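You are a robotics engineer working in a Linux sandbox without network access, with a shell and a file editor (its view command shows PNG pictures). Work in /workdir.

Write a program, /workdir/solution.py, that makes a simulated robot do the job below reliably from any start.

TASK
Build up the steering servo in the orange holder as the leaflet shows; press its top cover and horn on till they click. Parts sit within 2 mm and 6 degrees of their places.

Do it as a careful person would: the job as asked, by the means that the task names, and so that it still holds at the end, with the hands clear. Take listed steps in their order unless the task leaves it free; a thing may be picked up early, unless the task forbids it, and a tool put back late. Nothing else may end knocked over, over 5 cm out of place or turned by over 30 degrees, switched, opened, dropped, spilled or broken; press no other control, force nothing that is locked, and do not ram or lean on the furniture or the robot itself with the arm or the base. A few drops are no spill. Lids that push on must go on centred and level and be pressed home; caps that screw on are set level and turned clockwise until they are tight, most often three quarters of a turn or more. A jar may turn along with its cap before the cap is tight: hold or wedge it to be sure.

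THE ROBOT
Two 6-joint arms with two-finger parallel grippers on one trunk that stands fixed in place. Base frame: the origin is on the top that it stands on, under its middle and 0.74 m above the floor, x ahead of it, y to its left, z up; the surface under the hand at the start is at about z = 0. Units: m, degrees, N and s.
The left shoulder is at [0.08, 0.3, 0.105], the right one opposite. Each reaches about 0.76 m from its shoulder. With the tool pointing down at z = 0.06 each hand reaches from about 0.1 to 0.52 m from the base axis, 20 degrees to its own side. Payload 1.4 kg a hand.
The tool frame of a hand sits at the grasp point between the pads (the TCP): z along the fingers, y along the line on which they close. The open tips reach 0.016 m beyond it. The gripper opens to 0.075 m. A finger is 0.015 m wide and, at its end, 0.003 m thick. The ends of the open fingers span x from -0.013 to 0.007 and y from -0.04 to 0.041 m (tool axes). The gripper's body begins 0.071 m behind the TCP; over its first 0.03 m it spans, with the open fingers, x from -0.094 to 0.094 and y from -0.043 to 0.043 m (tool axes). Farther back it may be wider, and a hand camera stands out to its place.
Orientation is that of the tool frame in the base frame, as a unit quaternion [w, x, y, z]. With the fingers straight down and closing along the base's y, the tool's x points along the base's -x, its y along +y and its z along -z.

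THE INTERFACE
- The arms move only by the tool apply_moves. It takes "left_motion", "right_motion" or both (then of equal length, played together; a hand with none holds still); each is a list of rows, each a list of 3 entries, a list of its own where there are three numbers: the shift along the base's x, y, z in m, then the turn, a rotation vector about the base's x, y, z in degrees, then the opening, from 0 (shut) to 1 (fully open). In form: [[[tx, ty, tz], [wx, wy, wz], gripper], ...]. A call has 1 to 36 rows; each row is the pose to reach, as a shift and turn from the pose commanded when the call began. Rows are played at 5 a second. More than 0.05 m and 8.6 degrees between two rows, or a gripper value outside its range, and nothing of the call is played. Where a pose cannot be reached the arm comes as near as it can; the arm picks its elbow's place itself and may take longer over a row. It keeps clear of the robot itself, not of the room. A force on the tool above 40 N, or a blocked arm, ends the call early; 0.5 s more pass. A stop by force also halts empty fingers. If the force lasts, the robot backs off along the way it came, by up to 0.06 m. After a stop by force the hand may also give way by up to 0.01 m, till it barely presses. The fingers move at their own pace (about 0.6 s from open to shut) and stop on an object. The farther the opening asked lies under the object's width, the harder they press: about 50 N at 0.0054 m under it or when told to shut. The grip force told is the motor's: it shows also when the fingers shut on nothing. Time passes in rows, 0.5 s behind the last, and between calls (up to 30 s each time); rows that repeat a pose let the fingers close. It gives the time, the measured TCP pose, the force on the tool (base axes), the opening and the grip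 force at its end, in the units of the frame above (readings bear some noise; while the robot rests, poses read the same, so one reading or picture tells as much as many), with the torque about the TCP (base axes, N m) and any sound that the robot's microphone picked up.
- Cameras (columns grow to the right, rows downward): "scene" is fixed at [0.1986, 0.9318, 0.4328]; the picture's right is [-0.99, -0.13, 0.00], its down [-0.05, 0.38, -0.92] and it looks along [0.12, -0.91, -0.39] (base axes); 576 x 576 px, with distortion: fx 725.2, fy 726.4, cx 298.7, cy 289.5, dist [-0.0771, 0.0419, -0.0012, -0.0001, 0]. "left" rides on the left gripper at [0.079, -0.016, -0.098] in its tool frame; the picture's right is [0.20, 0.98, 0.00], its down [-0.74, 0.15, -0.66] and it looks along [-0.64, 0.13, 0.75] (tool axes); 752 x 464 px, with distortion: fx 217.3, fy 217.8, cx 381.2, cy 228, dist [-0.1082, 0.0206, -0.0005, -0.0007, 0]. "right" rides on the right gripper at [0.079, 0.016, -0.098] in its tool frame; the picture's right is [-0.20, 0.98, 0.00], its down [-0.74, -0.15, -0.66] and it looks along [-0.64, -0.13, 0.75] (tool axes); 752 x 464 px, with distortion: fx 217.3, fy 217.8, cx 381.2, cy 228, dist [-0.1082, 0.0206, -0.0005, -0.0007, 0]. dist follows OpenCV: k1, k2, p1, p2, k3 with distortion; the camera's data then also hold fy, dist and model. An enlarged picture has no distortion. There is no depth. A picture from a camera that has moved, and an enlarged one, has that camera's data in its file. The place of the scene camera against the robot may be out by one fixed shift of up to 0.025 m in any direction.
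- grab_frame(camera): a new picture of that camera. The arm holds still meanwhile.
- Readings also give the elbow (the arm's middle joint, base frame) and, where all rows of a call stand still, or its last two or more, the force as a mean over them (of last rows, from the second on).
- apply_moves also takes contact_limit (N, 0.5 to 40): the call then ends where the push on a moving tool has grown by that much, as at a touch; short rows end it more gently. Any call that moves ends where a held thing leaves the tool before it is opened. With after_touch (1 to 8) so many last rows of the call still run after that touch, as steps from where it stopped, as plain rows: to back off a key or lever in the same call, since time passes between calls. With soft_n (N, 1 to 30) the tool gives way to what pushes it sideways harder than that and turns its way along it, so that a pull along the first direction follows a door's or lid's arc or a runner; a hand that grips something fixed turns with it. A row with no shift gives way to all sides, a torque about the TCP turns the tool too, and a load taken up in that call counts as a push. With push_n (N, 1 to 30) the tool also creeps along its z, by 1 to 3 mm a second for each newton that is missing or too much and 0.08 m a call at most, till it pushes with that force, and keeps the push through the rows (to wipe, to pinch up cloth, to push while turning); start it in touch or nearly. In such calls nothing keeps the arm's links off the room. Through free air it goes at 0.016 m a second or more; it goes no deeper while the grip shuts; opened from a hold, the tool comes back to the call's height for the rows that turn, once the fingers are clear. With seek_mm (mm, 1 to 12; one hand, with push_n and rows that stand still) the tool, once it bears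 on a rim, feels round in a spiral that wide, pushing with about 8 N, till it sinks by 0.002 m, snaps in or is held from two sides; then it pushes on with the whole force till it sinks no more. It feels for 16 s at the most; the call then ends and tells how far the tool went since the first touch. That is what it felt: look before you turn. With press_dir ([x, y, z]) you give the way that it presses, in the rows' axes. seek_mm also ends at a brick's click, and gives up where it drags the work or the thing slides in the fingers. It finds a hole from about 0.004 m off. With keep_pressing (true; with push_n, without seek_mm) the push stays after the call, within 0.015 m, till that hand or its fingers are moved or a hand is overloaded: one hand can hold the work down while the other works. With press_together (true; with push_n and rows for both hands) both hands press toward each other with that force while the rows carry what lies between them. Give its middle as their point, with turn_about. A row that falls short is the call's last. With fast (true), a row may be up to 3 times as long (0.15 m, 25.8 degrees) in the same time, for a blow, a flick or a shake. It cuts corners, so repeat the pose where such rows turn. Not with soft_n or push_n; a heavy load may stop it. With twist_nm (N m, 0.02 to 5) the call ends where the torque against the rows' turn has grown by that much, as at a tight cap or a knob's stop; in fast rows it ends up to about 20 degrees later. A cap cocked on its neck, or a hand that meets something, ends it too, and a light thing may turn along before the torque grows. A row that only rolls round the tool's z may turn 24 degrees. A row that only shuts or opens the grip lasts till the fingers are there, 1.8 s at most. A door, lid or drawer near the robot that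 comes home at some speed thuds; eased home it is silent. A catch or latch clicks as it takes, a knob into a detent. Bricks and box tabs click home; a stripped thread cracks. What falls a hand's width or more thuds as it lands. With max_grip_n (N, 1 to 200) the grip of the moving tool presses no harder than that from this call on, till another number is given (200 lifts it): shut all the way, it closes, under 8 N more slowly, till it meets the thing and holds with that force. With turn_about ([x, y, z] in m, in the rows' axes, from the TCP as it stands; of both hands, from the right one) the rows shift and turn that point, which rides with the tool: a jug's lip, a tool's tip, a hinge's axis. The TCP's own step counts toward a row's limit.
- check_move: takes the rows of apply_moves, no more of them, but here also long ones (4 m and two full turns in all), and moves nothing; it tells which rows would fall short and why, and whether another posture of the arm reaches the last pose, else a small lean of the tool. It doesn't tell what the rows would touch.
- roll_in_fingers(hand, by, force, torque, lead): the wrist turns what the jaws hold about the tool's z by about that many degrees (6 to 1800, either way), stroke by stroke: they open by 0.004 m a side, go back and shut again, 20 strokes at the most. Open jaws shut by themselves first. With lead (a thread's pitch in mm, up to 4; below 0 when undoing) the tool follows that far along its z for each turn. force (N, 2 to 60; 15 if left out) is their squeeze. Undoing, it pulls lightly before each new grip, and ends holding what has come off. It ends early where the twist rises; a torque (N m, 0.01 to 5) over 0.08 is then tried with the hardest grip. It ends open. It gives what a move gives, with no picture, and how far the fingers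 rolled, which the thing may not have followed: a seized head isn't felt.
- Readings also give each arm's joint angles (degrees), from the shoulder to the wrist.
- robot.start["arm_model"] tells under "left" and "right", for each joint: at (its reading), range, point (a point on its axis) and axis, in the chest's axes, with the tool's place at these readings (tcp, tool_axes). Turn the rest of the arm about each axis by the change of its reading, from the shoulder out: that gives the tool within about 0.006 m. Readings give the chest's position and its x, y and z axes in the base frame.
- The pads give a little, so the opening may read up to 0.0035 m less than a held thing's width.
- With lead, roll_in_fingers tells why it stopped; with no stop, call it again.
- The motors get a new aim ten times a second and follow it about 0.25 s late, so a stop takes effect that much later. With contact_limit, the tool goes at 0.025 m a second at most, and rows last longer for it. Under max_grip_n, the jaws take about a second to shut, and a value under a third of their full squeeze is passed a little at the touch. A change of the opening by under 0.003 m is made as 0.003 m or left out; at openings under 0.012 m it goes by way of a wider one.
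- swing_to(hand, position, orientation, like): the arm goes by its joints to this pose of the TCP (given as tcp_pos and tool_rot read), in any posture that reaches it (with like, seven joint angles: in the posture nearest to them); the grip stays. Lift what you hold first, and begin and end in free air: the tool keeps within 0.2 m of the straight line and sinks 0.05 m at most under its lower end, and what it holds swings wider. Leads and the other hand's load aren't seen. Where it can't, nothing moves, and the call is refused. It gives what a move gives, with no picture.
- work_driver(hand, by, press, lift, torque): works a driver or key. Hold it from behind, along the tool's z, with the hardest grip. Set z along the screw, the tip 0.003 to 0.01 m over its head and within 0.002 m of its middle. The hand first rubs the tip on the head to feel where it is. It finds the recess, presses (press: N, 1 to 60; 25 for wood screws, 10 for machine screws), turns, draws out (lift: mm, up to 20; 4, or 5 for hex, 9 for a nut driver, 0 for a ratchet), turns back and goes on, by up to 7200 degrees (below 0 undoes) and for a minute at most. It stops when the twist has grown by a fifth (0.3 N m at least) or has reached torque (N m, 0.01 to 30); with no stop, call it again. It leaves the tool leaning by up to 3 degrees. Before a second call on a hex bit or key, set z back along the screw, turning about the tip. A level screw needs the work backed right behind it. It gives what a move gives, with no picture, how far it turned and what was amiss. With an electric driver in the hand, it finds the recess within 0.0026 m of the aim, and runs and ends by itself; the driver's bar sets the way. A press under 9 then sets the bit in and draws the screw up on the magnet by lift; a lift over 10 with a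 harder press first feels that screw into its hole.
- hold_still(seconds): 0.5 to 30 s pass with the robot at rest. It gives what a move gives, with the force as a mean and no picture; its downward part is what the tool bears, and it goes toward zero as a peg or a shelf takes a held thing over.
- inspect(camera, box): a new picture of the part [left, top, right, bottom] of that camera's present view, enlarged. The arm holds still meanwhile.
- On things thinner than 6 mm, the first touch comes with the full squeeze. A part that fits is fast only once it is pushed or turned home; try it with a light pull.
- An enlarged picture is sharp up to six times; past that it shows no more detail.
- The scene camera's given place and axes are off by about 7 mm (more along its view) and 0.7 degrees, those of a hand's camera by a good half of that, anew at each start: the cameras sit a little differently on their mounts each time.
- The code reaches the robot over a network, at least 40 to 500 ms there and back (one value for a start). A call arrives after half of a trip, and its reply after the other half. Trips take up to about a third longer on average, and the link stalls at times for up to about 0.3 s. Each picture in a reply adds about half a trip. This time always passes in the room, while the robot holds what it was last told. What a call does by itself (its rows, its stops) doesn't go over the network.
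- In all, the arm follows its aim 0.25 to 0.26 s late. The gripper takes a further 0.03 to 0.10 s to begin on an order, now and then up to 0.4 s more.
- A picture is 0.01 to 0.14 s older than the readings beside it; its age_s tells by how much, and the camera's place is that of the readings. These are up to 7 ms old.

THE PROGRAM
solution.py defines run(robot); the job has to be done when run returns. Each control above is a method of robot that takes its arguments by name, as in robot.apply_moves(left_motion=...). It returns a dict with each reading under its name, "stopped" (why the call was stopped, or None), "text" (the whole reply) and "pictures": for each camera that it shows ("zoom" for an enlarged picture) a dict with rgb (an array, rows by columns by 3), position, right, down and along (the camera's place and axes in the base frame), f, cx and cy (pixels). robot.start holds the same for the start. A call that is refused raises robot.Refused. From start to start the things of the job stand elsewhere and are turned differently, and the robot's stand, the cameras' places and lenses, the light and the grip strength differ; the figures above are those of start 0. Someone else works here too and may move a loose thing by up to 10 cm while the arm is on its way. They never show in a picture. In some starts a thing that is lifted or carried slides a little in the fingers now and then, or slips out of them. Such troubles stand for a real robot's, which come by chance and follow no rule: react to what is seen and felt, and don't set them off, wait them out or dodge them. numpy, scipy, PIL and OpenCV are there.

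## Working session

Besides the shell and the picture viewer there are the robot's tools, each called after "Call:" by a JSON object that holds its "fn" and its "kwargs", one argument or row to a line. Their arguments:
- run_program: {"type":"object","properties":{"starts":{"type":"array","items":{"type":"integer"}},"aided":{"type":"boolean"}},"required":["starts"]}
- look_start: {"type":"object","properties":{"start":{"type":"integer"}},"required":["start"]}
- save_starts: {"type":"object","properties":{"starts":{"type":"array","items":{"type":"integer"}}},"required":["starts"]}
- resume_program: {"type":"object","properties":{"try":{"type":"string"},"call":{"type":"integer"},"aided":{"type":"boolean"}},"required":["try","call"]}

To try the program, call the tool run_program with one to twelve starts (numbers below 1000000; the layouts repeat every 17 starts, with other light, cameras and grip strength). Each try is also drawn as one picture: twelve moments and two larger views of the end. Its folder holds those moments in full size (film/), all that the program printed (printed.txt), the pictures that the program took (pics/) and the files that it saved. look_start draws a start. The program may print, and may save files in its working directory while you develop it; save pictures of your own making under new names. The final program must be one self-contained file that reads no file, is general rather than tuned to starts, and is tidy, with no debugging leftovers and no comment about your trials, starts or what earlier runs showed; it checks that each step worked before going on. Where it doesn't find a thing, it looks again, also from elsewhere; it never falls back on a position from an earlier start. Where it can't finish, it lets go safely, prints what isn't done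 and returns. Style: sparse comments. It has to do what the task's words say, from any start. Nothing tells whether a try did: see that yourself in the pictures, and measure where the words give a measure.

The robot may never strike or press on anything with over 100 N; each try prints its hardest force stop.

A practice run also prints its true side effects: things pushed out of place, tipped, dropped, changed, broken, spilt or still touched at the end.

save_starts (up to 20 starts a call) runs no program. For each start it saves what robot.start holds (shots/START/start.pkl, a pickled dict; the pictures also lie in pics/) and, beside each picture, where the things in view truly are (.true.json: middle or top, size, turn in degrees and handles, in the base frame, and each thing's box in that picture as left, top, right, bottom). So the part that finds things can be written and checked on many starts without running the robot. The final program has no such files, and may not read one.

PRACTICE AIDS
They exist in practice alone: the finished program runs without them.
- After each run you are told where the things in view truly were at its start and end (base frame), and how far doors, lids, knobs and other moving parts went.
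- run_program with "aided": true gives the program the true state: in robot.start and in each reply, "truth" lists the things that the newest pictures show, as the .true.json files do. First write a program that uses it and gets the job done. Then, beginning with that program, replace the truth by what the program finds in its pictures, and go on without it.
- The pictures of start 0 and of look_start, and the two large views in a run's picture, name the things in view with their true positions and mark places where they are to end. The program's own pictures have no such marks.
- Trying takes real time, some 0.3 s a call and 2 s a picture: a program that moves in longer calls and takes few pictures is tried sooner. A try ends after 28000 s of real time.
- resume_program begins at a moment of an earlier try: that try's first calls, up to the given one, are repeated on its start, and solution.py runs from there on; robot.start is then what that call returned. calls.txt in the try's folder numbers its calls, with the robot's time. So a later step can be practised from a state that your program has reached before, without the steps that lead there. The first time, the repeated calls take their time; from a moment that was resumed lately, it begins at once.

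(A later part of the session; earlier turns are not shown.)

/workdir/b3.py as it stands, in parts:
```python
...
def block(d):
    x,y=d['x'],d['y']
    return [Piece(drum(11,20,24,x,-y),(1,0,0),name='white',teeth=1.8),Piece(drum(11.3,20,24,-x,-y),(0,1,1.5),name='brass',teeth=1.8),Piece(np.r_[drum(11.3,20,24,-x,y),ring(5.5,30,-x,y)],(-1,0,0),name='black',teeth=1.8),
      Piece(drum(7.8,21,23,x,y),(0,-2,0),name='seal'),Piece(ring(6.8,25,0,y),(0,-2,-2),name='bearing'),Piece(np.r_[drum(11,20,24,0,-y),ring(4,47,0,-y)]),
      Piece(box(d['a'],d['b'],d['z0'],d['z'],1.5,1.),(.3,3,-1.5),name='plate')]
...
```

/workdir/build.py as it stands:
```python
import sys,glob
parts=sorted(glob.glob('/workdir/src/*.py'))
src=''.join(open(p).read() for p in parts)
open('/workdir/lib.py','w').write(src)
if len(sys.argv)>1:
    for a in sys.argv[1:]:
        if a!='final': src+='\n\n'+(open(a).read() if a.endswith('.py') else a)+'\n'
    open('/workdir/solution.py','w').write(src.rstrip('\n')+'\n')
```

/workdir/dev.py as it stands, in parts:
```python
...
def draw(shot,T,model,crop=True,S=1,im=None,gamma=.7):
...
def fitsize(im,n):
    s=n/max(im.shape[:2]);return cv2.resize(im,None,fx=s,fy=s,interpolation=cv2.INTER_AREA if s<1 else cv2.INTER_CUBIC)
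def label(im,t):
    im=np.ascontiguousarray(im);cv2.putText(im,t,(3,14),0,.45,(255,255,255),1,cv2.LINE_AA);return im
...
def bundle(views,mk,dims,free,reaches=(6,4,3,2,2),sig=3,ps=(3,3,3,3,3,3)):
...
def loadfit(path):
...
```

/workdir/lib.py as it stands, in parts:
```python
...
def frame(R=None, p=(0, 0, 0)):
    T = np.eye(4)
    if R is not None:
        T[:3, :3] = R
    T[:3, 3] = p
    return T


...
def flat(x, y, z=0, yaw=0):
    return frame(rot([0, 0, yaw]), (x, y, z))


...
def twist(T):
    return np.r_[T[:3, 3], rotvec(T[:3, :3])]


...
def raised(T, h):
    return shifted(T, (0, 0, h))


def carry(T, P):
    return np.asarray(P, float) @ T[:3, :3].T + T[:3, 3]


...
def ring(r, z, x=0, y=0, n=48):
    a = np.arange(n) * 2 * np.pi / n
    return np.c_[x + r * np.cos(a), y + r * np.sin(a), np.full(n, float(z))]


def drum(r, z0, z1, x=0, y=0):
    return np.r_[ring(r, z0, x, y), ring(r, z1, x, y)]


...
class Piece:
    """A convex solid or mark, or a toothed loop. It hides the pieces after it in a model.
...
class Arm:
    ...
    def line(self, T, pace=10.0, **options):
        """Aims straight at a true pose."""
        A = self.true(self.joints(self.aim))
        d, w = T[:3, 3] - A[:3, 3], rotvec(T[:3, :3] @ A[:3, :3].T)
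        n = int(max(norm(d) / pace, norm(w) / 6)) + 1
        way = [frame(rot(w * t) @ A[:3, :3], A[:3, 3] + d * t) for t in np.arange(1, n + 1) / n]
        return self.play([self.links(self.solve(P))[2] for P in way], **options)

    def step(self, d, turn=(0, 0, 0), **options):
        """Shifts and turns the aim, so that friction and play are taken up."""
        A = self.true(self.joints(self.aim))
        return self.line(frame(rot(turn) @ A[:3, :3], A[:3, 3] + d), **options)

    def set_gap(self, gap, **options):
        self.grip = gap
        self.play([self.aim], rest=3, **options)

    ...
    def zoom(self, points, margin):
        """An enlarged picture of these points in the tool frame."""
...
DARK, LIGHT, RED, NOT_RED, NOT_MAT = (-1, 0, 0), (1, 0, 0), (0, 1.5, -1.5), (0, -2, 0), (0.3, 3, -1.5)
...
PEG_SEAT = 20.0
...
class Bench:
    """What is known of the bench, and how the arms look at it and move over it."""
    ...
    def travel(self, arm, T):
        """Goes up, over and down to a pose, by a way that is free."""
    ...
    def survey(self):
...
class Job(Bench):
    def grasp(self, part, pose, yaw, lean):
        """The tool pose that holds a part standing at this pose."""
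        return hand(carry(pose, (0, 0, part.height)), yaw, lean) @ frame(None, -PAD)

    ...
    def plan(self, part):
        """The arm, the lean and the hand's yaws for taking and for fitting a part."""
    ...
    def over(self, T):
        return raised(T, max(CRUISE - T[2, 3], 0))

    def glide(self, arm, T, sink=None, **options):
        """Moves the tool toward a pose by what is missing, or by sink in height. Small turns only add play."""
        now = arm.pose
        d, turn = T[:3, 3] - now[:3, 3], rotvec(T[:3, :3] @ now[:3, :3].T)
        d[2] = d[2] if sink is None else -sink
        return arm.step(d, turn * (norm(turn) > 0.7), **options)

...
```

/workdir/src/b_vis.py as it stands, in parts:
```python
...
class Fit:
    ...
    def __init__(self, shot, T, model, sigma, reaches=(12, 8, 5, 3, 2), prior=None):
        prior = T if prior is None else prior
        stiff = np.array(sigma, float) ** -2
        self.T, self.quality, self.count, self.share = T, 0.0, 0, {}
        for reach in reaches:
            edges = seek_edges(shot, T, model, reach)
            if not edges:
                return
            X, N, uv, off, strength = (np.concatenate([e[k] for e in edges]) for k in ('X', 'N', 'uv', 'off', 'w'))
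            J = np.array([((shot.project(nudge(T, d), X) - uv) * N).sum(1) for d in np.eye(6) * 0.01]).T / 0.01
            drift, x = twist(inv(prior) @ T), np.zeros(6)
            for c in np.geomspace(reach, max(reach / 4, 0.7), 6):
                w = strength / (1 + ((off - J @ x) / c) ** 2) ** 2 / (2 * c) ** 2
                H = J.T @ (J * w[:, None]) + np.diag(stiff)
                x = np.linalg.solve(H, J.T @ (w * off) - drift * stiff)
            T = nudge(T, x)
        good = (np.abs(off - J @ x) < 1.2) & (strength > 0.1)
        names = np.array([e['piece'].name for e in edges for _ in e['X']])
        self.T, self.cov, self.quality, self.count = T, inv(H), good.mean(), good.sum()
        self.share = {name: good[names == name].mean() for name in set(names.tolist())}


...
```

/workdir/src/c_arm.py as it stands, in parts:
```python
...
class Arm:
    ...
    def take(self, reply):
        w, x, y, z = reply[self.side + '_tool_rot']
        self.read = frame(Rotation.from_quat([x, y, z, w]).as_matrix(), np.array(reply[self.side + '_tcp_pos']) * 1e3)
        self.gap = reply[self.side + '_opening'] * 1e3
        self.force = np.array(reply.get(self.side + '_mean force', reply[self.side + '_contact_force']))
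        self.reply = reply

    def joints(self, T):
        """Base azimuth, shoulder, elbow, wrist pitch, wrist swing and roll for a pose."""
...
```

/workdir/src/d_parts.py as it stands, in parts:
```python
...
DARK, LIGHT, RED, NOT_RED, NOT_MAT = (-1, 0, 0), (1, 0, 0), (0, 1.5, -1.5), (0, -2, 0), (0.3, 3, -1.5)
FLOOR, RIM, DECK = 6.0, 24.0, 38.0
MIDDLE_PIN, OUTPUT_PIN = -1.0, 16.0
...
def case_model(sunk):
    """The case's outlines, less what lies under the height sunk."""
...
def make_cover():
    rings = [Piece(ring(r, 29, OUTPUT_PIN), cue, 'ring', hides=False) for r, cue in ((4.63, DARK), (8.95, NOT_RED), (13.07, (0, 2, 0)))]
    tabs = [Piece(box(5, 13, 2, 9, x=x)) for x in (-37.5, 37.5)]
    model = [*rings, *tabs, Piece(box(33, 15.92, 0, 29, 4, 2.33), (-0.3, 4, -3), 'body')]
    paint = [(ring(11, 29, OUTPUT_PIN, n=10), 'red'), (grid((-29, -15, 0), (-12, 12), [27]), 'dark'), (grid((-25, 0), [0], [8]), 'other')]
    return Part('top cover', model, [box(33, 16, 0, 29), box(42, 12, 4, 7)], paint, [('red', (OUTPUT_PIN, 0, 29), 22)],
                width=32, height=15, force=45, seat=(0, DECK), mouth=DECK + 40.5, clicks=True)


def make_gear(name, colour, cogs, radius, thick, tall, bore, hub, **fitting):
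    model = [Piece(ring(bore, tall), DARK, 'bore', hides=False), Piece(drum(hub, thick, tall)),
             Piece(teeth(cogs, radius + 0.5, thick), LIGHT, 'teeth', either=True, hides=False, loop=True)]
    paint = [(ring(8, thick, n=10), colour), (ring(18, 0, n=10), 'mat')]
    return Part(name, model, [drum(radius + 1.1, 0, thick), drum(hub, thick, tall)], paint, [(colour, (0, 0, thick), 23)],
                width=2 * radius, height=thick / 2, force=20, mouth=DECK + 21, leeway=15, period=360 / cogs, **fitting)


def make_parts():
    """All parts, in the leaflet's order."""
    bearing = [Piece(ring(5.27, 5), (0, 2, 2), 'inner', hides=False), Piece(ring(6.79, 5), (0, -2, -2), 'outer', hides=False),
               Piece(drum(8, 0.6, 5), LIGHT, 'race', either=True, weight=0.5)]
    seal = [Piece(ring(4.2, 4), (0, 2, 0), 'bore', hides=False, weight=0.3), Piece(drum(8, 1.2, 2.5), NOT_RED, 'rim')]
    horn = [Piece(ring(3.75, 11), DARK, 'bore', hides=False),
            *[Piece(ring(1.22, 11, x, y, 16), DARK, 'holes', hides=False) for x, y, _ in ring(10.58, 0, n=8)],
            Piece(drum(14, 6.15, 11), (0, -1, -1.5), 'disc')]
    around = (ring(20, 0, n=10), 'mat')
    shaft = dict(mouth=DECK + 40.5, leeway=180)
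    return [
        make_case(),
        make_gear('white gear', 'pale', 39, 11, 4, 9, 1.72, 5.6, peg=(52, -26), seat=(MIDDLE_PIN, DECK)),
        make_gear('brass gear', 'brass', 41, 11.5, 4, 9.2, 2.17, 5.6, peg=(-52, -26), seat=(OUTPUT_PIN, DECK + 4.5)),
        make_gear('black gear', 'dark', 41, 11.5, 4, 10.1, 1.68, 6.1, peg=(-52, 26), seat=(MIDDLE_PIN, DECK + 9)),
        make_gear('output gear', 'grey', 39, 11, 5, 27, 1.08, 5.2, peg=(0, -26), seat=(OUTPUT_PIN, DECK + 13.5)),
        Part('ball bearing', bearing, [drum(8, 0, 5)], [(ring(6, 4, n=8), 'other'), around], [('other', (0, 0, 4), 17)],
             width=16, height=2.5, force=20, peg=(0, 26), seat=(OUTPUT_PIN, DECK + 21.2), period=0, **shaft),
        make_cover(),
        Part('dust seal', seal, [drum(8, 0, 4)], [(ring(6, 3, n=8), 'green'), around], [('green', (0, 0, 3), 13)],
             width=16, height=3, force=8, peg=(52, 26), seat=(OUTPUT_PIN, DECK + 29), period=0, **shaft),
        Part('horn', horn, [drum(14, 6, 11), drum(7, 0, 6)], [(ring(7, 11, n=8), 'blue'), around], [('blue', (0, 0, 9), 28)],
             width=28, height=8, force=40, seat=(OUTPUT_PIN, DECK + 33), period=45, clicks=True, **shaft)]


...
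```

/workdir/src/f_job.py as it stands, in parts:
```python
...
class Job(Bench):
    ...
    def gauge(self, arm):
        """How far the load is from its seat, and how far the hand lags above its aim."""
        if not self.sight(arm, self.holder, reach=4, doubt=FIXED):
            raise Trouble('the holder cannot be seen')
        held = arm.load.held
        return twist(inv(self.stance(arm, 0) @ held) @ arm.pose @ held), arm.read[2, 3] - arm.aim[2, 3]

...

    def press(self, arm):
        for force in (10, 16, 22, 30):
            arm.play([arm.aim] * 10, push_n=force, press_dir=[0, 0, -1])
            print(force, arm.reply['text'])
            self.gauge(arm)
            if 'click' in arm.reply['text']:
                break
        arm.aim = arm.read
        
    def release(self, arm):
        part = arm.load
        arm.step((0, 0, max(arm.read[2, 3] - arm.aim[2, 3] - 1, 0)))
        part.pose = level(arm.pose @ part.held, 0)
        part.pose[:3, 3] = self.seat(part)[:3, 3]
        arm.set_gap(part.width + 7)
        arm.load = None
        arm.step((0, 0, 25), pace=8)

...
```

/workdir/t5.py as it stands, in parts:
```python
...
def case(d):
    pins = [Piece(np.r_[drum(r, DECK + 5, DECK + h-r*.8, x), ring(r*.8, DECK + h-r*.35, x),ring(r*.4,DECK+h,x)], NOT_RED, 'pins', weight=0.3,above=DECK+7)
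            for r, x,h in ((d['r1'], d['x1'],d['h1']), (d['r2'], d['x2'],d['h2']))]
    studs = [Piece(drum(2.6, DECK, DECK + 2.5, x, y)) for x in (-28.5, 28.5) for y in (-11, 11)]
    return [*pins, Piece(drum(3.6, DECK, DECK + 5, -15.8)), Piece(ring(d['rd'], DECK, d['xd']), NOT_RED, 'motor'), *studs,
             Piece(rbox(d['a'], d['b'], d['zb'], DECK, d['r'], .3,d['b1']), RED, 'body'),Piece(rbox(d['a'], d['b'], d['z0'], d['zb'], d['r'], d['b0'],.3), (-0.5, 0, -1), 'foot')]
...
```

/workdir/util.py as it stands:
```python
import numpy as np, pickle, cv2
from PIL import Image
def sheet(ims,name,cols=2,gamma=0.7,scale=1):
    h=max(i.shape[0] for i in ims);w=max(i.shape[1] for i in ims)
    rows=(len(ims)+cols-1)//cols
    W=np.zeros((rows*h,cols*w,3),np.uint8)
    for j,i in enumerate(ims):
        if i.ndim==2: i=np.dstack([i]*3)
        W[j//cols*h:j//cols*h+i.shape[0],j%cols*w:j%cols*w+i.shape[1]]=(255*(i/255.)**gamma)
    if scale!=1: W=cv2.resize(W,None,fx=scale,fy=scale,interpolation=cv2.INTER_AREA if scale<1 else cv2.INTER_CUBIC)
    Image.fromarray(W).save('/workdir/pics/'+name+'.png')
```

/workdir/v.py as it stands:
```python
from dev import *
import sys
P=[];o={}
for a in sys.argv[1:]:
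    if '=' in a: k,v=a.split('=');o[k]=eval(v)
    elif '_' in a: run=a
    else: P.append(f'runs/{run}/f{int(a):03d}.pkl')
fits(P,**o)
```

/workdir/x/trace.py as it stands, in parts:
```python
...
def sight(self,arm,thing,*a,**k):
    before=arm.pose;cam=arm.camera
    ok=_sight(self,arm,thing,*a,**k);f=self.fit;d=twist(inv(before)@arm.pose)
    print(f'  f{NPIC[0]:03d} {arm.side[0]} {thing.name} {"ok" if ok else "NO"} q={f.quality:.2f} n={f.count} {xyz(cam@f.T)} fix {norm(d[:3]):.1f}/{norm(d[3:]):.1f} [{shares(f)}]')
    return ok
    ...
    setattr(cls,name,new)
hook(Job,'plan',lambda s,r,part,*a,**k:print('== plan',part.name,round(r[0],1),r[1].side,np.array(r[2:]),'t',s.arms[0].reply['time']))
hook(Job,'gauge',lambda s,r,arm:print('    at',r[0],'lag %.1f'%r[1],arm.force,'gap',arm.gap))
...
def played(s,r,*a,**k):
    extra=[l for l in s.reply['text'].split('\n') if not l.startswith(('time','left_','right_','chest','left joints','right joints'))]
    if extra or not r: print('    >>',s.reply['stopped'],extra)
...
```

```bash
cd /workdir && grep -v "^left\|^right\|^chest\|stops so far: 1, the hardest at 40 N'\]$" runs/014_start0/printed.txt | cut -c1-430 | tail -42 | head -24; python3 v.py 014_start0 114 116 117 138 141 145 n=480; tail -45 runs/014_start0/calls.txt | tr '\n' ';'
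```

```text
    at [0.56 0.43 1.8  1.18 0.14 0.03] lag 4.3 [-0.34 -1.05  9.05] gap 31.4
    >> None ['heard: snap']
16 time: 344.1
heard: snap
  f134 l holder ok q=0.95 n=367 (308.0,99.1,-0.9 yaw -133.8 tilt 0.2) fix 0.7/0.1 [frame:0.99 plate:0.99 rim:0.83 screws:0.85]
    at [ 0.9  -0.52  1.26  1.8   0.39 -0.25] lag 3.1 [-1.51 -0.65 14.71] gap 31.4
22 time: 347.2
  f135 l holder ok q=0.97 n=370 (308.0,99.4,-0.9 yaw -133.6 tilt 0.1) fix 0.8/0.1 [frame:1.00 plate:0.99 rim:0.92 screws:0.85]
    at [ 0.92 -0.56  1.27  2.18  0.37 -0.38] lag 2.5 [-2.7  -0.14 21.09] gap 31.4
30 time: 350.4
  f136 l holder ok q=0.96 n=344 (306.2,100.5,-5.2 yaw -133.7 tilt 0.9) fix 4.6/0.4 [frame:0.99 plate:0.99 rim:0.82 screws:0.89]
    at [ 0.56 -0.02  0.38  2.71  0.49 -0.53] lag -2.6 [-3.95  0.78 27.32] gap 31.4
    >> stopped in row 1 (left hand): the force on the tool passed its limit at 40 N (the readings are from after the stop); the commanded pose is now the measured one ['stops so far: 1, the hardest at 40 N', 'stopped in row 1 (left hand): the force on the tool passed its limit at 40 N (the readings are from after the stop); the commanded pose is now the measured one']
  f137 l holder ok q=0.94 n=362 (310.1,97.2,6.8 yaw -133.9 tilt 0.4) fix 6.1/0.2 [frame:0.99 plate:0.98 rim:0.98 screws:0.71]
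    set f138 q=0.58 [2.71 0.09 2.69 0.13 0.21 0.62] body:0.38 ring:0.70
== plan dust seal 9.1 left [   0.     80.99 -148.78] t 354.5
  f139 l peg block ok q=0.99 n=137 (393.0,307.3,-0.4 yaw -121.9 tilt 0.5) fix 0.7/0.2 [slab:0.99]
  f140 l dust seal ok q=0.72 n=89 (386.8,247.9,20.1 yaw -122.4 tilt 0.5) fix 0.3/0.1 [bore:0.17 rim:1.00]
  f141 l dust seal ok q=0.71 n=97 (386.3,246.9,19.7 yaw -123.2 tilt 0.5) fix 0.1/0.1 [bore:0.15 rim:1.00]
  f142 l dust seal ok q=0.68 n=93 (386.3,245.9,20.3 yaw -124.1 tilt 0.5) fix 0.2/0.0 [bore:0.07 rim:1.00]
  f143 l dust seal ok q=0.70 n=94 (386.4,245.8,20.0 yaw -124.4 tilt 0.5) fix 0.0/0.0 [bore:0.11 rim:1.00]
  f144 l dust seal ok q=0.71 n=93 (386.6,246.3,19.7 yaw -124.7 tilt 0.5) fix 0.1/0.0 [bore:0.14 rim:1.00]
  f145 l dust seal ok q=0.74 n=96 (386.4,247.1,19.9 yaw -125.1 tilt 0.4) fix 0.0/0.0 [bore:0.23 rim:1.00]
    took [ 0.95  0.   16.64]
286 328.0 s inspect;287 329.4 s apply_moves;288 329.5 s inspect;289 331.1 s apply_moves;290 331.3 s inspect;291 332.7 s apply_moves;292 332.9 s inspect;293 334.4 s apply_moves;294 334.6 s inspect;295 336.0 s apply_moves;296 336.2 s inspect;297 337.8 s apply_moves;298 337.9 s inspect;299 340.9 s apply_moves;300 341.1 s inspect;301 344.1 s apply_moves;302 344.2 s inspect;303 347.2 s apply_moves;304 347.4 s inspect;305 350.4 s apply_moves;306 350.6 s inspect;307 351.8 s apply_moves;308 352.8 s apply_moves;309 354.5 s apply_moves;310 354.6 s inspect;311 354.9 s inspect;312 357.3 s apply_moves;313 359.6 s apply_moves;314 359.8 s inspect;315 361.6 s apply_moves;316 361.7 s inspect;317 363.3 s apply_moves;318 363.5 s inspect;319 364.6 s apply_moves;320 364.8 s inspect;321 366.0 s apply_moves;322 366.1 s inspect;323 367.3 s apply_moves;324 367.4 s inspect;325 368.6 s apply_moves;326 368.8 s inspect;327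 371.6 s apply_moves;328 373.2 s apply_moves;329 375.1 s apply_moves;330 375.2 s inspect;
```

View /workdir/pics/a.png

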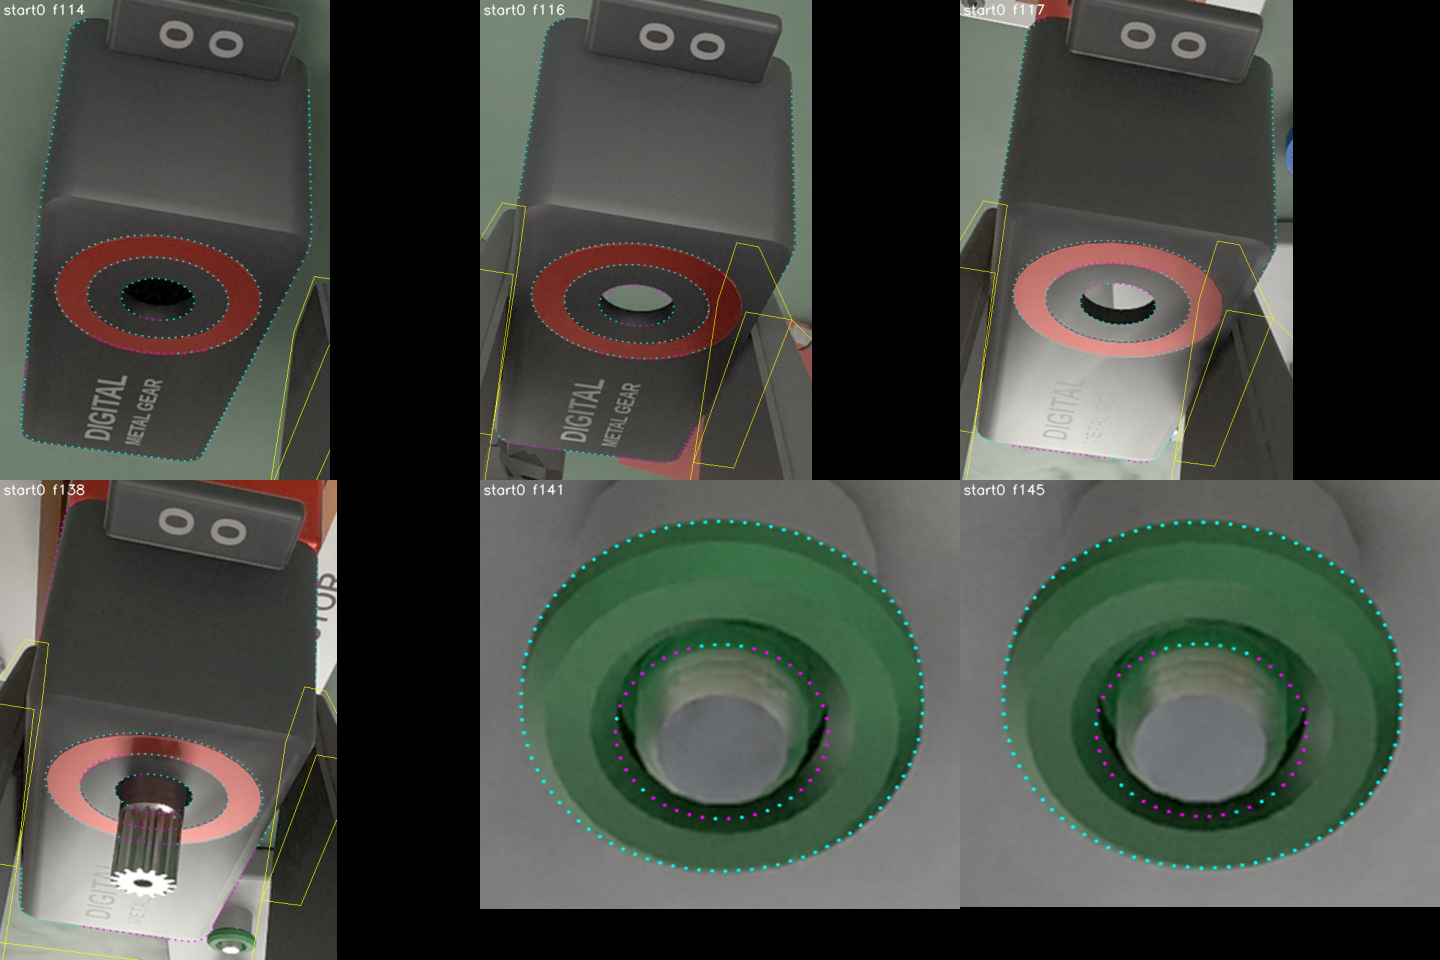

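```bash
cd /workdir && python3 - <<'EOF'
from dev import *
d=loadfit('runs/014_start0/f146.pkl');s=d['shot']
a=draw(s,d['fit'],d['model'],crop=False,gamma=.6)
b=draw(s,d['T'],d['model'],crop=False,gamma=.6)
print(twist(inv(d['T'])@d['fit']))
d2=loadfit('runs/014_start0/f140.pkl');s2=d2['shot']
sheet([a,b,(255*(s.rgb/255.)**.6).astype(np.uint8),(255*(s2.rgb/255.)**.6).astype(np.uint8)],'a',2,1)
EOF
```

```text
[ 0.27 -0.77  1.87  0.93  2.04 -0.06]
```

View /workdir/pics/a.png

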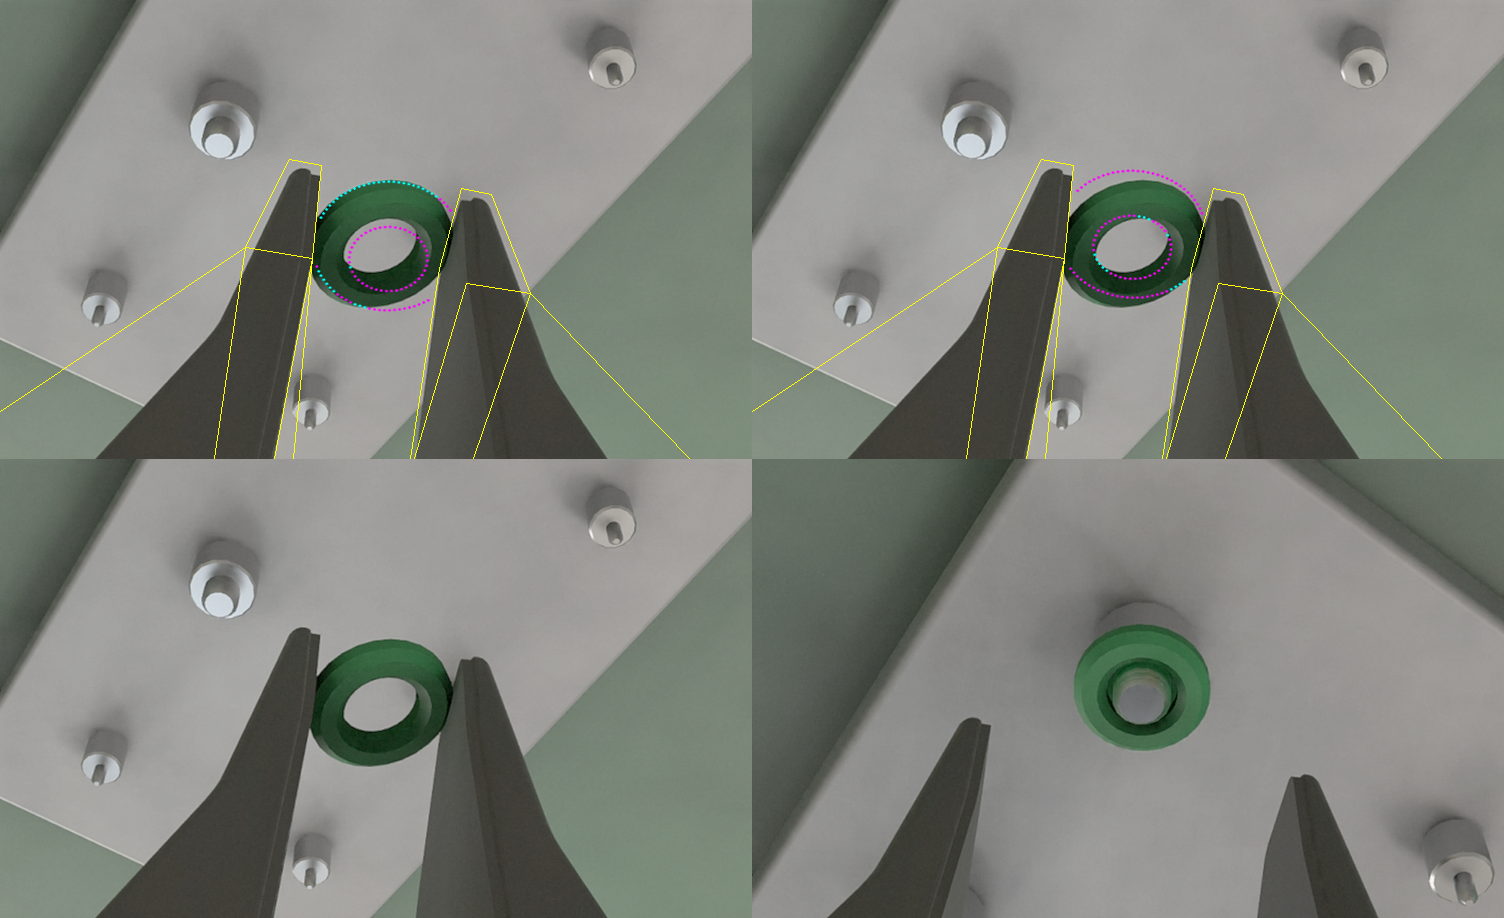

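```bash
cd /workdir && cat > x/seal.py <<'EOF'
def run(robot):
    job=Job(robot);job.survey()
    part=job.parts[7]
    part.pose = job.block.pose @ flat(*part.peg, PEG_SEAT)
    _, arm, lean, yaw, put = job.plan(part)
    arm.grip = part.width + 16
    job.travel(arm, job.over(job.grasp(part, part.pose, yaw, lean)))
    job.sight(arm, job.block, reach=25, turns=(-3, 0, 3))
    part.pose = job.block.pose @ flat(*part.peg, PEG_SEAT)
    arm.line(raised(job.grasp(part, part.pose, yaw, lean), 22), pace=20)
    k=0
    for height,force,gap,dy in [(1,8,0,0),(1,200,15,0),(1,20,0,0),(1,4,0,0),(1,8,0,1.5),(1,8,0,-1.5),(3,8,0,0),(3,8,0,1.5),(3,8,0,-1.5)]:
        part.height=height
        for attempt in range(8):
            job.sight(arm, part, reach=4, doubt=(3, 3, 0.2, 0.1, 0.1, 5))
            goal = job.grasp(part, part.pose, yaw, lean)@frame(None,(0,dy,0))
            miss = twist(inv(goal) @ arm.pose)
            if (np.abs(miss[:3]) < np.array([1.5, 0.5, 0.7]) + 0.05 * attempt).all(): break
            job.glide(arm,goal)
        arm.set_gap(gap,max_grip_n=force)
        held=inv(arm.pose)@part.pose
        print('#',k,height,force,gap,dy,'miss',miss[:3],'held',held[:3,3],'gap',arm.gap,arm.reply['left_finger_force'])
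        ims=[arm.zoom(carry(held,part.points),5).rgb]
        arm.step((0,0,16),pace=4)
        print('#  lifted gap',arm.gap,arm.reply['left_finger_force'])
        ims.append(arm.zoom(carry(held,part.points),5).rgb)
        Image.fromarray(np.vstack([i[:,150:600] for i in ims])).save(f'seal{k}.png');k+=1
        arm.step((0,0,-15),pace=4)
        arm.set_gap(28)
        arm.step((0,0,10))
EOF
python3 build.py x/trace.py x/seal.py
```

```text
(no output)
```

Call:
{"fn": "run_program", "kwargs": {
  "starts": [0]
}}

```text
start 0: the program ran to its end; ended at 164 s after 151 calls; force stops 0; side effects: none; picture: runs/015_start0/film.png
truly, at the start (base frame, m): servo case middle [0.268, -0.006, 0.03], turned 123.0 degrees; servo gear middle [0.356, 0.273, 0.024], turned -123.0 degrees; servo gear middle [0.413, 0.36, 0.025], turned -123.0 degrees; servo gear middle [0.457, 0.331, 0.025], turned -123.0 degrees; output gear middle [0.385, 0.317, 0.034], turned -123.0 degrees; ball bearing middle [0.428, 0.288, 0.023], turned -123.0 degrees; dust seal middle [0.399, 0.245, 0.022], turned -123.0 degrees; servo top cover middle [0.221, -0.107, 0.015], turned 56.0 degrees; servo horn middle [0.324, 0.209, 0.006], turned -69.0 degrees; peg block middle [0.406, 0.302, 0.013], turned -123.0 degrees; notebook middle [0.191, -0.438, 0.007], turned -143.0 degrees; leaflet middle [0.562, 0.001, 0.133], turned -126.0 degrees
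truly, at the end (base frame, m): servo case middle [0.268, -0.006, 0.03], turned 123.0 degrees; servo gear middle [0.352, 0.275, 0.024], turned -125.0 degrees; servo gear middle [0.412, 0.36, 0.025], turned -125.0 degrees; servo gear middle [0.455, 0.33, 0.025], turned -125.0 degrees; output gear middle [0.382, 0.317, 0.034], turned -125.0 degrees; ball bearing middle [0.425, 0.287, 0.023], turned -125.0 degrees; dust seal middle [0.4, 0.244, 0.022], turned -120.0 degrees; servo top cover middle [0.221, -0.107, 0.015], turned 56.0 degrees; servo horn middle [0.324, 0.209, 0.006], turned -69.0 degrees; peg block middle [0.404, 0.302, 0.013], turned -125.0 degrees; notebook middle [0.191, -0.438, 0.007], turned -143.0 degrees; leaflet middle [0.562, 0.001, 0.133], turned -126.0 degrees
 [ 0.06 -0.46  0.56] held [ 1.77  0.31 12.22] gap 15.5 3.2
#  lifted gap 15.5 3.2
  f025 l dust seal ok q=0.76 n=97 (387.6,249.0,20.2 yaw -125.8 tilt 0.3) fix 0.1/0.0 [bore:0.28 rim:1.00]
  f026 l dust seal ok q=0.74 n=98 (387.5,248.9,19.4 yaw -126.2 tilt 0.6) fix 0.2/0.0 [bore:0.22 rim:1.00]
  f027 l dust seal ok q=0.75 n=101 (387.4,248.8,19.8 yaw -126.4 tilt 0.3) fix 0.0/0.0 [bore:0.27 rim:1.00]
  f028 l dust seal ok q=0.73 n=98 (387.4,248.9,20.0 yaw -126.6 tilt 0.3) fix 0.0/0.0 [bore:0.20 rim:1.00]
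# 4 1 8 0 1.5 miss [-0.06 -0.01  0.72] held [ 1.9  -1.01 12.59] gap 15.2 10.4
#  lifted gap 15.2 10.6
  f029 l dust seal NO q=0.15 n=20 (390.0,246.7,22.6 yaw -126.5 tilt 0.1) fix 0.0/0.0 [bore:0.02 rim:0.22]
  f030 l dust seal NO q=0.17 n=22 (390.7,246.3,21.8 yaw -127.0 tilt 0.2) fix 0.0/0.0 [bore:0.07 rim:0.22]
  f031 l dust seal NO q=0.20 n=25 (390.7,245.5,21.8 yaw -126.2 tilt 0.3) fix 0.0/0.0 [bore:0.05 rim:0.28]
# 5 1 8 0 -1.5 miss [-0.34  0.51 -0.5 ] held [ 2.35 -0.1  14.53] gap 15.2 10.1
#  lifted gap 15.2 10.3
  f032 l dust seal ok q=0.68 n=86 (388.1,249.7,20.1 yaw -126.8 tilt 0.2) fix 0.1/0.0 [bore:0.05 rim:1.00]
  f033 l dust seal ok q=0.70 n=91 (388.0,249.4,19.6 yaw -126.7 tilt 0.3) fix 0.1/0.0 [bore:0.11 rim:1.00]
  f034 l dust seal ok q=0.68 n=89 (388.0,249.6,20.2 yaw -126.9 tilt 0.3) fix 0.1/0.0 [bore:0.05 rim:1.00]
  f035 l dust seal ok q=0.69 n=92 (387.8,249.3,20.2 yaw -127.0 tilt 0.3) fix 0.1/0.0 [bore:0.09 rim:1.00]
  f036 l dust seal ok q=0.69 n=90 (387.6,248.6,19.7 yaw -127.2 tilt 0.3) fix 0.1/0.0 [bore:0.07 rim:1.00]
# 6 3 8 0 0 miss [ 0.33  0.65 -0.2 ] held [ 1.62 -0.4  15.71] gap 15.2 10.2
#  lifted gap 15.2 10.1
  f037 l dust seal ok q=0.78 n=100 (388.5,248.6,20.1 yaw -127.3 tilt 0.2) fix 0.1/0.0 [bore:0.35 rim:1.00]
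  f038 l dust seal ok q=0.76 n=100 (388.6,248.3,19.7 yaw -127.2 tilt 0.5) fix 0.1/0.0 [bore:0.30 rim:1.00]
  f039 l dust seal ok q=0.76 n=100 (388.6,248.4,19.9 yaw -127.0 tilt 0.4) fix 0.0/0.0 [bore:0.30 rim:1.00]
# 7 3 8 0 1.5 miss [0.17 0.14 0.03] held [ 1.48 -0.07 15.84] gap 15.2 10.1
#  lifted gap 15.2 10.1
  f040 l dust seal NO q=0.13 n=17 (389.9,249.0,19.6 yaw -127.2 tilt 0.0) fix 0.0/0.0 [bore:0.09 rim:0.15]
  f041 l dust seal NO q=0.13 n=17 (387.9,247.2,21.2 yaw -127.6 tilt 0.1) fix 0.0/0.0 [bore:0.02 rim:0.18]
  f042 l dust seal NO q=0.14 n=18 (387.6,247.0,21.4 yaw -126.9 tilt 0.1) fix 0.0/0.0 [bore:0.02 rim:0.20]
# 8 3 8 0 -1.5 miss [ 0.16  0.41 -0.38] held [ 2.4  -1.36 16.56] gap 11.1 11.0
#  lifted gap 10.7 9.6
```

```bash
cd /workdir && grep "^#" runs/015_start0/printed.txt; python3 - <<'EOF'
from dev import *
ims=[label(fitsize(np.array(Image.open(p)),600),p[-9:]) for p in sorted(glob.glob('runs/015_start0/seal*.png'))]
sheet(ims,'a',5,.6)
EOF
```

```text
# 0 1 8 0 0 miss [ 0.91 -0.35  0.73] held [ 0.66  1.06 11.74] gap 15.2 8.2
#  lifted gap 15.2 8.6
# 1 1 200 15 0 miss [0.01 0.47 0.63] held [ 2.12  0.01 13.15] gap 15.2 12.1
#  lifted gap 15.2 12.4
# 2 1 20 0 0 miss [ 0.1  -1.04  0.88] held [ 2.04 -0.01 15.4 ] gap 14.8 19.5
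#  lifted gap 14.8 19.7
# 3 1 4 0 0 miss [ 0.06 -0.46  0.56] held [ 1.77  0.31 12.22] gap 15.5 3.2
#  lifted gap 15.5 3.2
# 4 1 8 0 1.5 miss [-0.06 -0.01  0.72] held [ 1.9  -1.01 12.59] gap 15.2 10.4
#  lifted gap 15.2 10.6
# 5 1 8 0 -1.5 miss [-0.34  0.51 -0.5 ] held [ 2.35 -0.1  14.53] gap 15.2 10.1
#  lifted gap 15.2 10.3
# 6 3 8 0 0 miss [ 0.33  0.65 -0.2 ] held [ 1.62 -0.4  15.71] gap 15.2 10.2
#  lifted gap 15.2 10.1
# 7 3 8 0 1.5 miss [0.17 0.14 0.03] held [ 1.48 -0.07 15.84] gap 15.2 10.1
#  lifted gap 15.2 10.1
# 8 3 8 0 -1.5 miss [ 0.16  0.41 -0.38] held [ 2.4  -1.36 16.56] gap 11.1 11.0
#  lifted gap 10.7 9.6
```

View /workdir/pics/a.png

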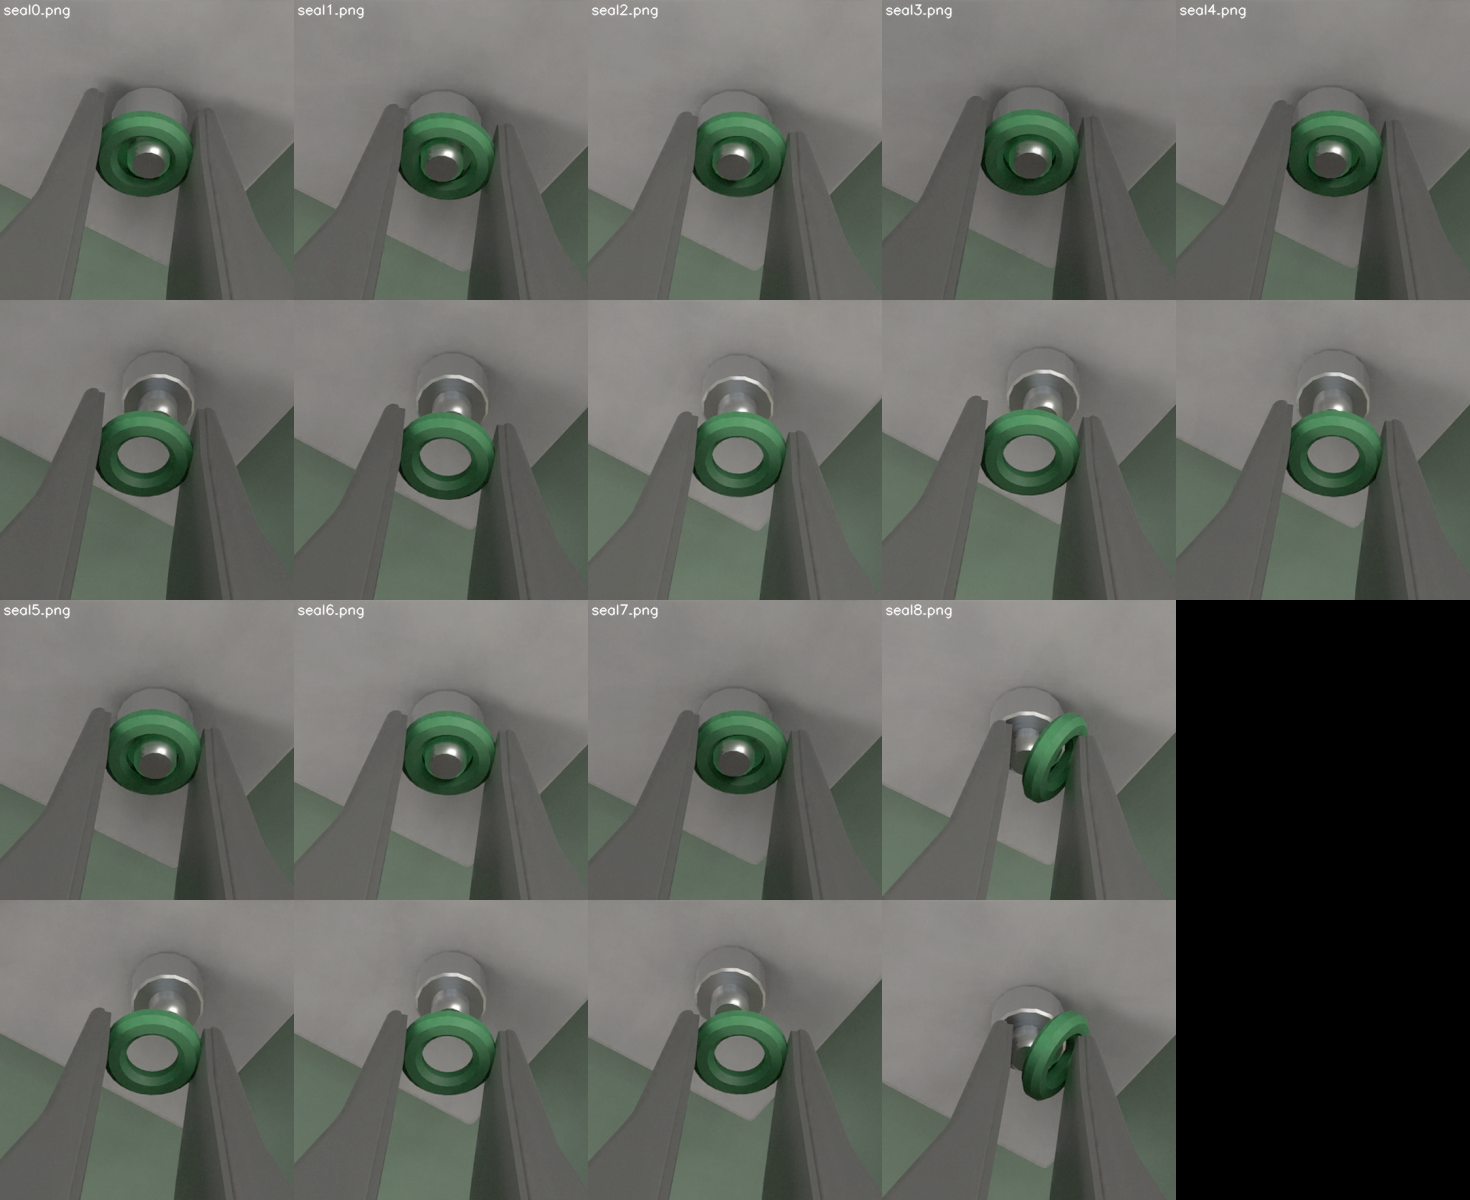

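```bash
cd /workdir && python3 build.py && cat > b9.py <<'EOF'
from dev import *
V=[]
for k in list(range(8,29))+[32,33,34]:
    d=loadfit(f'runs/015_start0/f{k:03d}.pkl')
    if len(d['model'])==2: V.append((d['shot'],d['fit']))
for k in (140,141,145):
    d=loadfit(f'runs/014_start0/f{k:03d}.pkl');V.append((d['shot'],d['fit']))
def mk(d):
    return [Piece(ring(d['ri'],4),(1,0,0),'lip',hides=False,either=True,weight=.5),Piece(np.r_[drum(d['r'],d['c'],4-d['c']),drum(d['rt'],0,4)],NOT_RED,'rim')]
print(len(V))
dims,Ts=bundle(V,mk,dict(ri=5.1,r=8,c=1.1,rt=6.9),['ri','c','rt'],ps=(1,1,.3,.3,.3,3))
sheet([fitsize(draw(V[i][0],Ts[i],mk(dims),S=2),450) for i in (0,3,8)],'a',3,1)
EOF
python3 b9.py
```

```text
27
ri=5.19(0.00) c=1.34(0.01) rt=6.90(3.00)
lip:0.90/0.25 rim:1.00/0.12
```

View /workdir/pics/a.png

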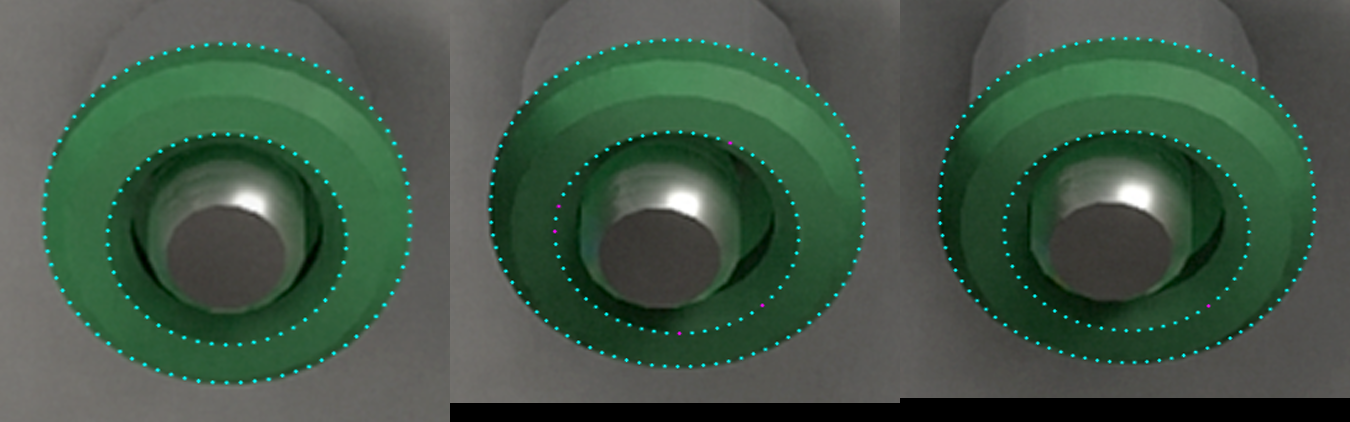

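```bash
cd /workdir && python3 - <<'EOF'
p='src/d_parts.py';s=open(p).read()
s=s.replace("seal = [Piece(ring(4.2, 4), (0, 2, 0), 'bore', hides=False, weight=0.3), Piece(drum(8, 1.2, 2.5), NOT_RED, 'rim')]",
"seal = [Piece(ring(5.19, 4), LIGHT, 'lip', either=True, hides=False, weight=0.4), Piece(drum(8, 1.34, 2.66), NOT_RED, 'rim')]")
s=s.replace("width=16, height=3, force=8","width=16, height=1.2, force=12")
s=s.replace("""    rings = [Piece(ring(r, 29, OUTPUT_PIN), cue, 'ring', hides=False) for r, cue in ((4.63, DARK), (8.95, NOT_RED), (13.07, (0, 2, 0)))]
""","""    rings = [Piece(ring(4.63, 29, OUTPUT_PIN), LIGHT, 'bore', either=True, hides=False, weight=0.5),
             *[Piece(ring(r, 29, OUTPUT_PIN), cue, 'ring', hides=False) for r, cue in ((8.95, NOT_RED), (13.07, (0, 2, 0)))]]
""")
s=s.replace("model = [Piece(ring(bore, tall), DARK, 'bore', hides=False), Piece(drum(hub","model = [Piece(ring(bore, tall), LIGHT, 'bore', either=True, hides=False), Piece(drum(hub")
open(p,'w').write(s)
p='src/b_vis.py';s=open(p).read()
s=s.replace("""        self.T, self.cov, self.quality, self.count = T, inv(H), good.mean(), good.sum()
""","""        weights = [e['piece'].weight for e in edges for _ in e['X']]
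        self.T, self.cov, self.quality, self.count = T, inv(H), np.average(good, weights=weights), good.sum()
""")
open(p,'w').write(s)
p='src/c_arm.py';s=open(p).read()
s=s.replace("""        self.reply = reply
""","""        self.reply = reply
        self.clicked = any(word in str(reply.get('heard')) for word in ('snap', 'click'))
""")
open(p,'w').write(s)
p='src/f_job.py';s=open(p).read()
a=s.index("    def press(");b=s.index("    def release(")
s=s[:a]+'''    def press(self, arm):
        """Pushes the load down in small steps till it clicks."""
        for _ in range(16):
            moved = arm.step((0, 0, -2.5), pace=1.5)
            print('    press', arm.force, arm.read[2, 3] - arm.aim[2, 3], arm.reply.get('heard'))
            if arm.clicked or not moved or arm.force[2] > 30:
                break
        self.gauge(arm)

'''+s[b:]
s=s.replace("arm.step((0, 0, max(arm.read[2, 3] - arm.aim[2, 3] - 1, 0)))","arm.step((0, 0, max(arm.read[2, 3] - arm.aim[2, 3] - 1, 0)), pace=5)\n        self.gauge(arm)")
open(p,'w').write(s)
p='x/trace.py';s=open(p).read()
s=s.replace("'left joints','right joints'))","'left joints','right joints','stops so far'))")
s+='''
import copy,os
class Counting:
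    """Counts calls and keeps the job's state after each, for resumed tries."""
    def __init__(s,r): s.r=r;s.n=0;s.start=r.start;s.Refused=r.Refused;s.job=None;s.f=open('states.pkl','wb')
    def __getattr__(s,k):
        def call(**kw):
            if s.job is not None: pickle.dump((s.n,state(s.job)),s.f);s.f.flush()
            s.n+=1;return getattr(s.r,k)(**kw)
        return call
def things(j): return [j.holder,j.block,j.leaflet]+j.parts
def state(j):
    return dict(arms=[{k:v for k,v in a.__dict__.items() if k not in('robot','wide','load','reply')} for a in j.arms],
      loads=[a.load.name if a.load else None for a in j.arms],fitted=[p.name for p in j.fitted],
      things={t.name:{k:v for k,v in t.__dict__.items() if k in('pose','held','peg','pressed')} for t in things(j)})
def restore(j,path,n):
    f=open(path,'rb')
    while True:
        k,st=pickle.load(f)
        if k==n: break
    by={t.name:t for t in things(j)}
    for a,d,l in zip(j.arms,st['arms'],st['loads']): a.__dict__.update(d);a.load=by.get(l)
    for k,d in st['things'].items(): by[k].__dict__.update(d)
    j.fitted=[by[k] for k in st['fitted']]
    if j.fitted: j.case.model=case_model(RIM-FLOOR+1)
_init=Bench.__init__
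def init(self,robot):
    robot=Counting(robot);_init(self,robot);robot.job=self
Bench.__init__=init
'''
s=s.replace("'t',s.arms[0].reply['time']","'call',s.robot.n")
open(p,'w').write(s)
EOF
python3 build.py x/trace.py
```

```text
(no output)
```

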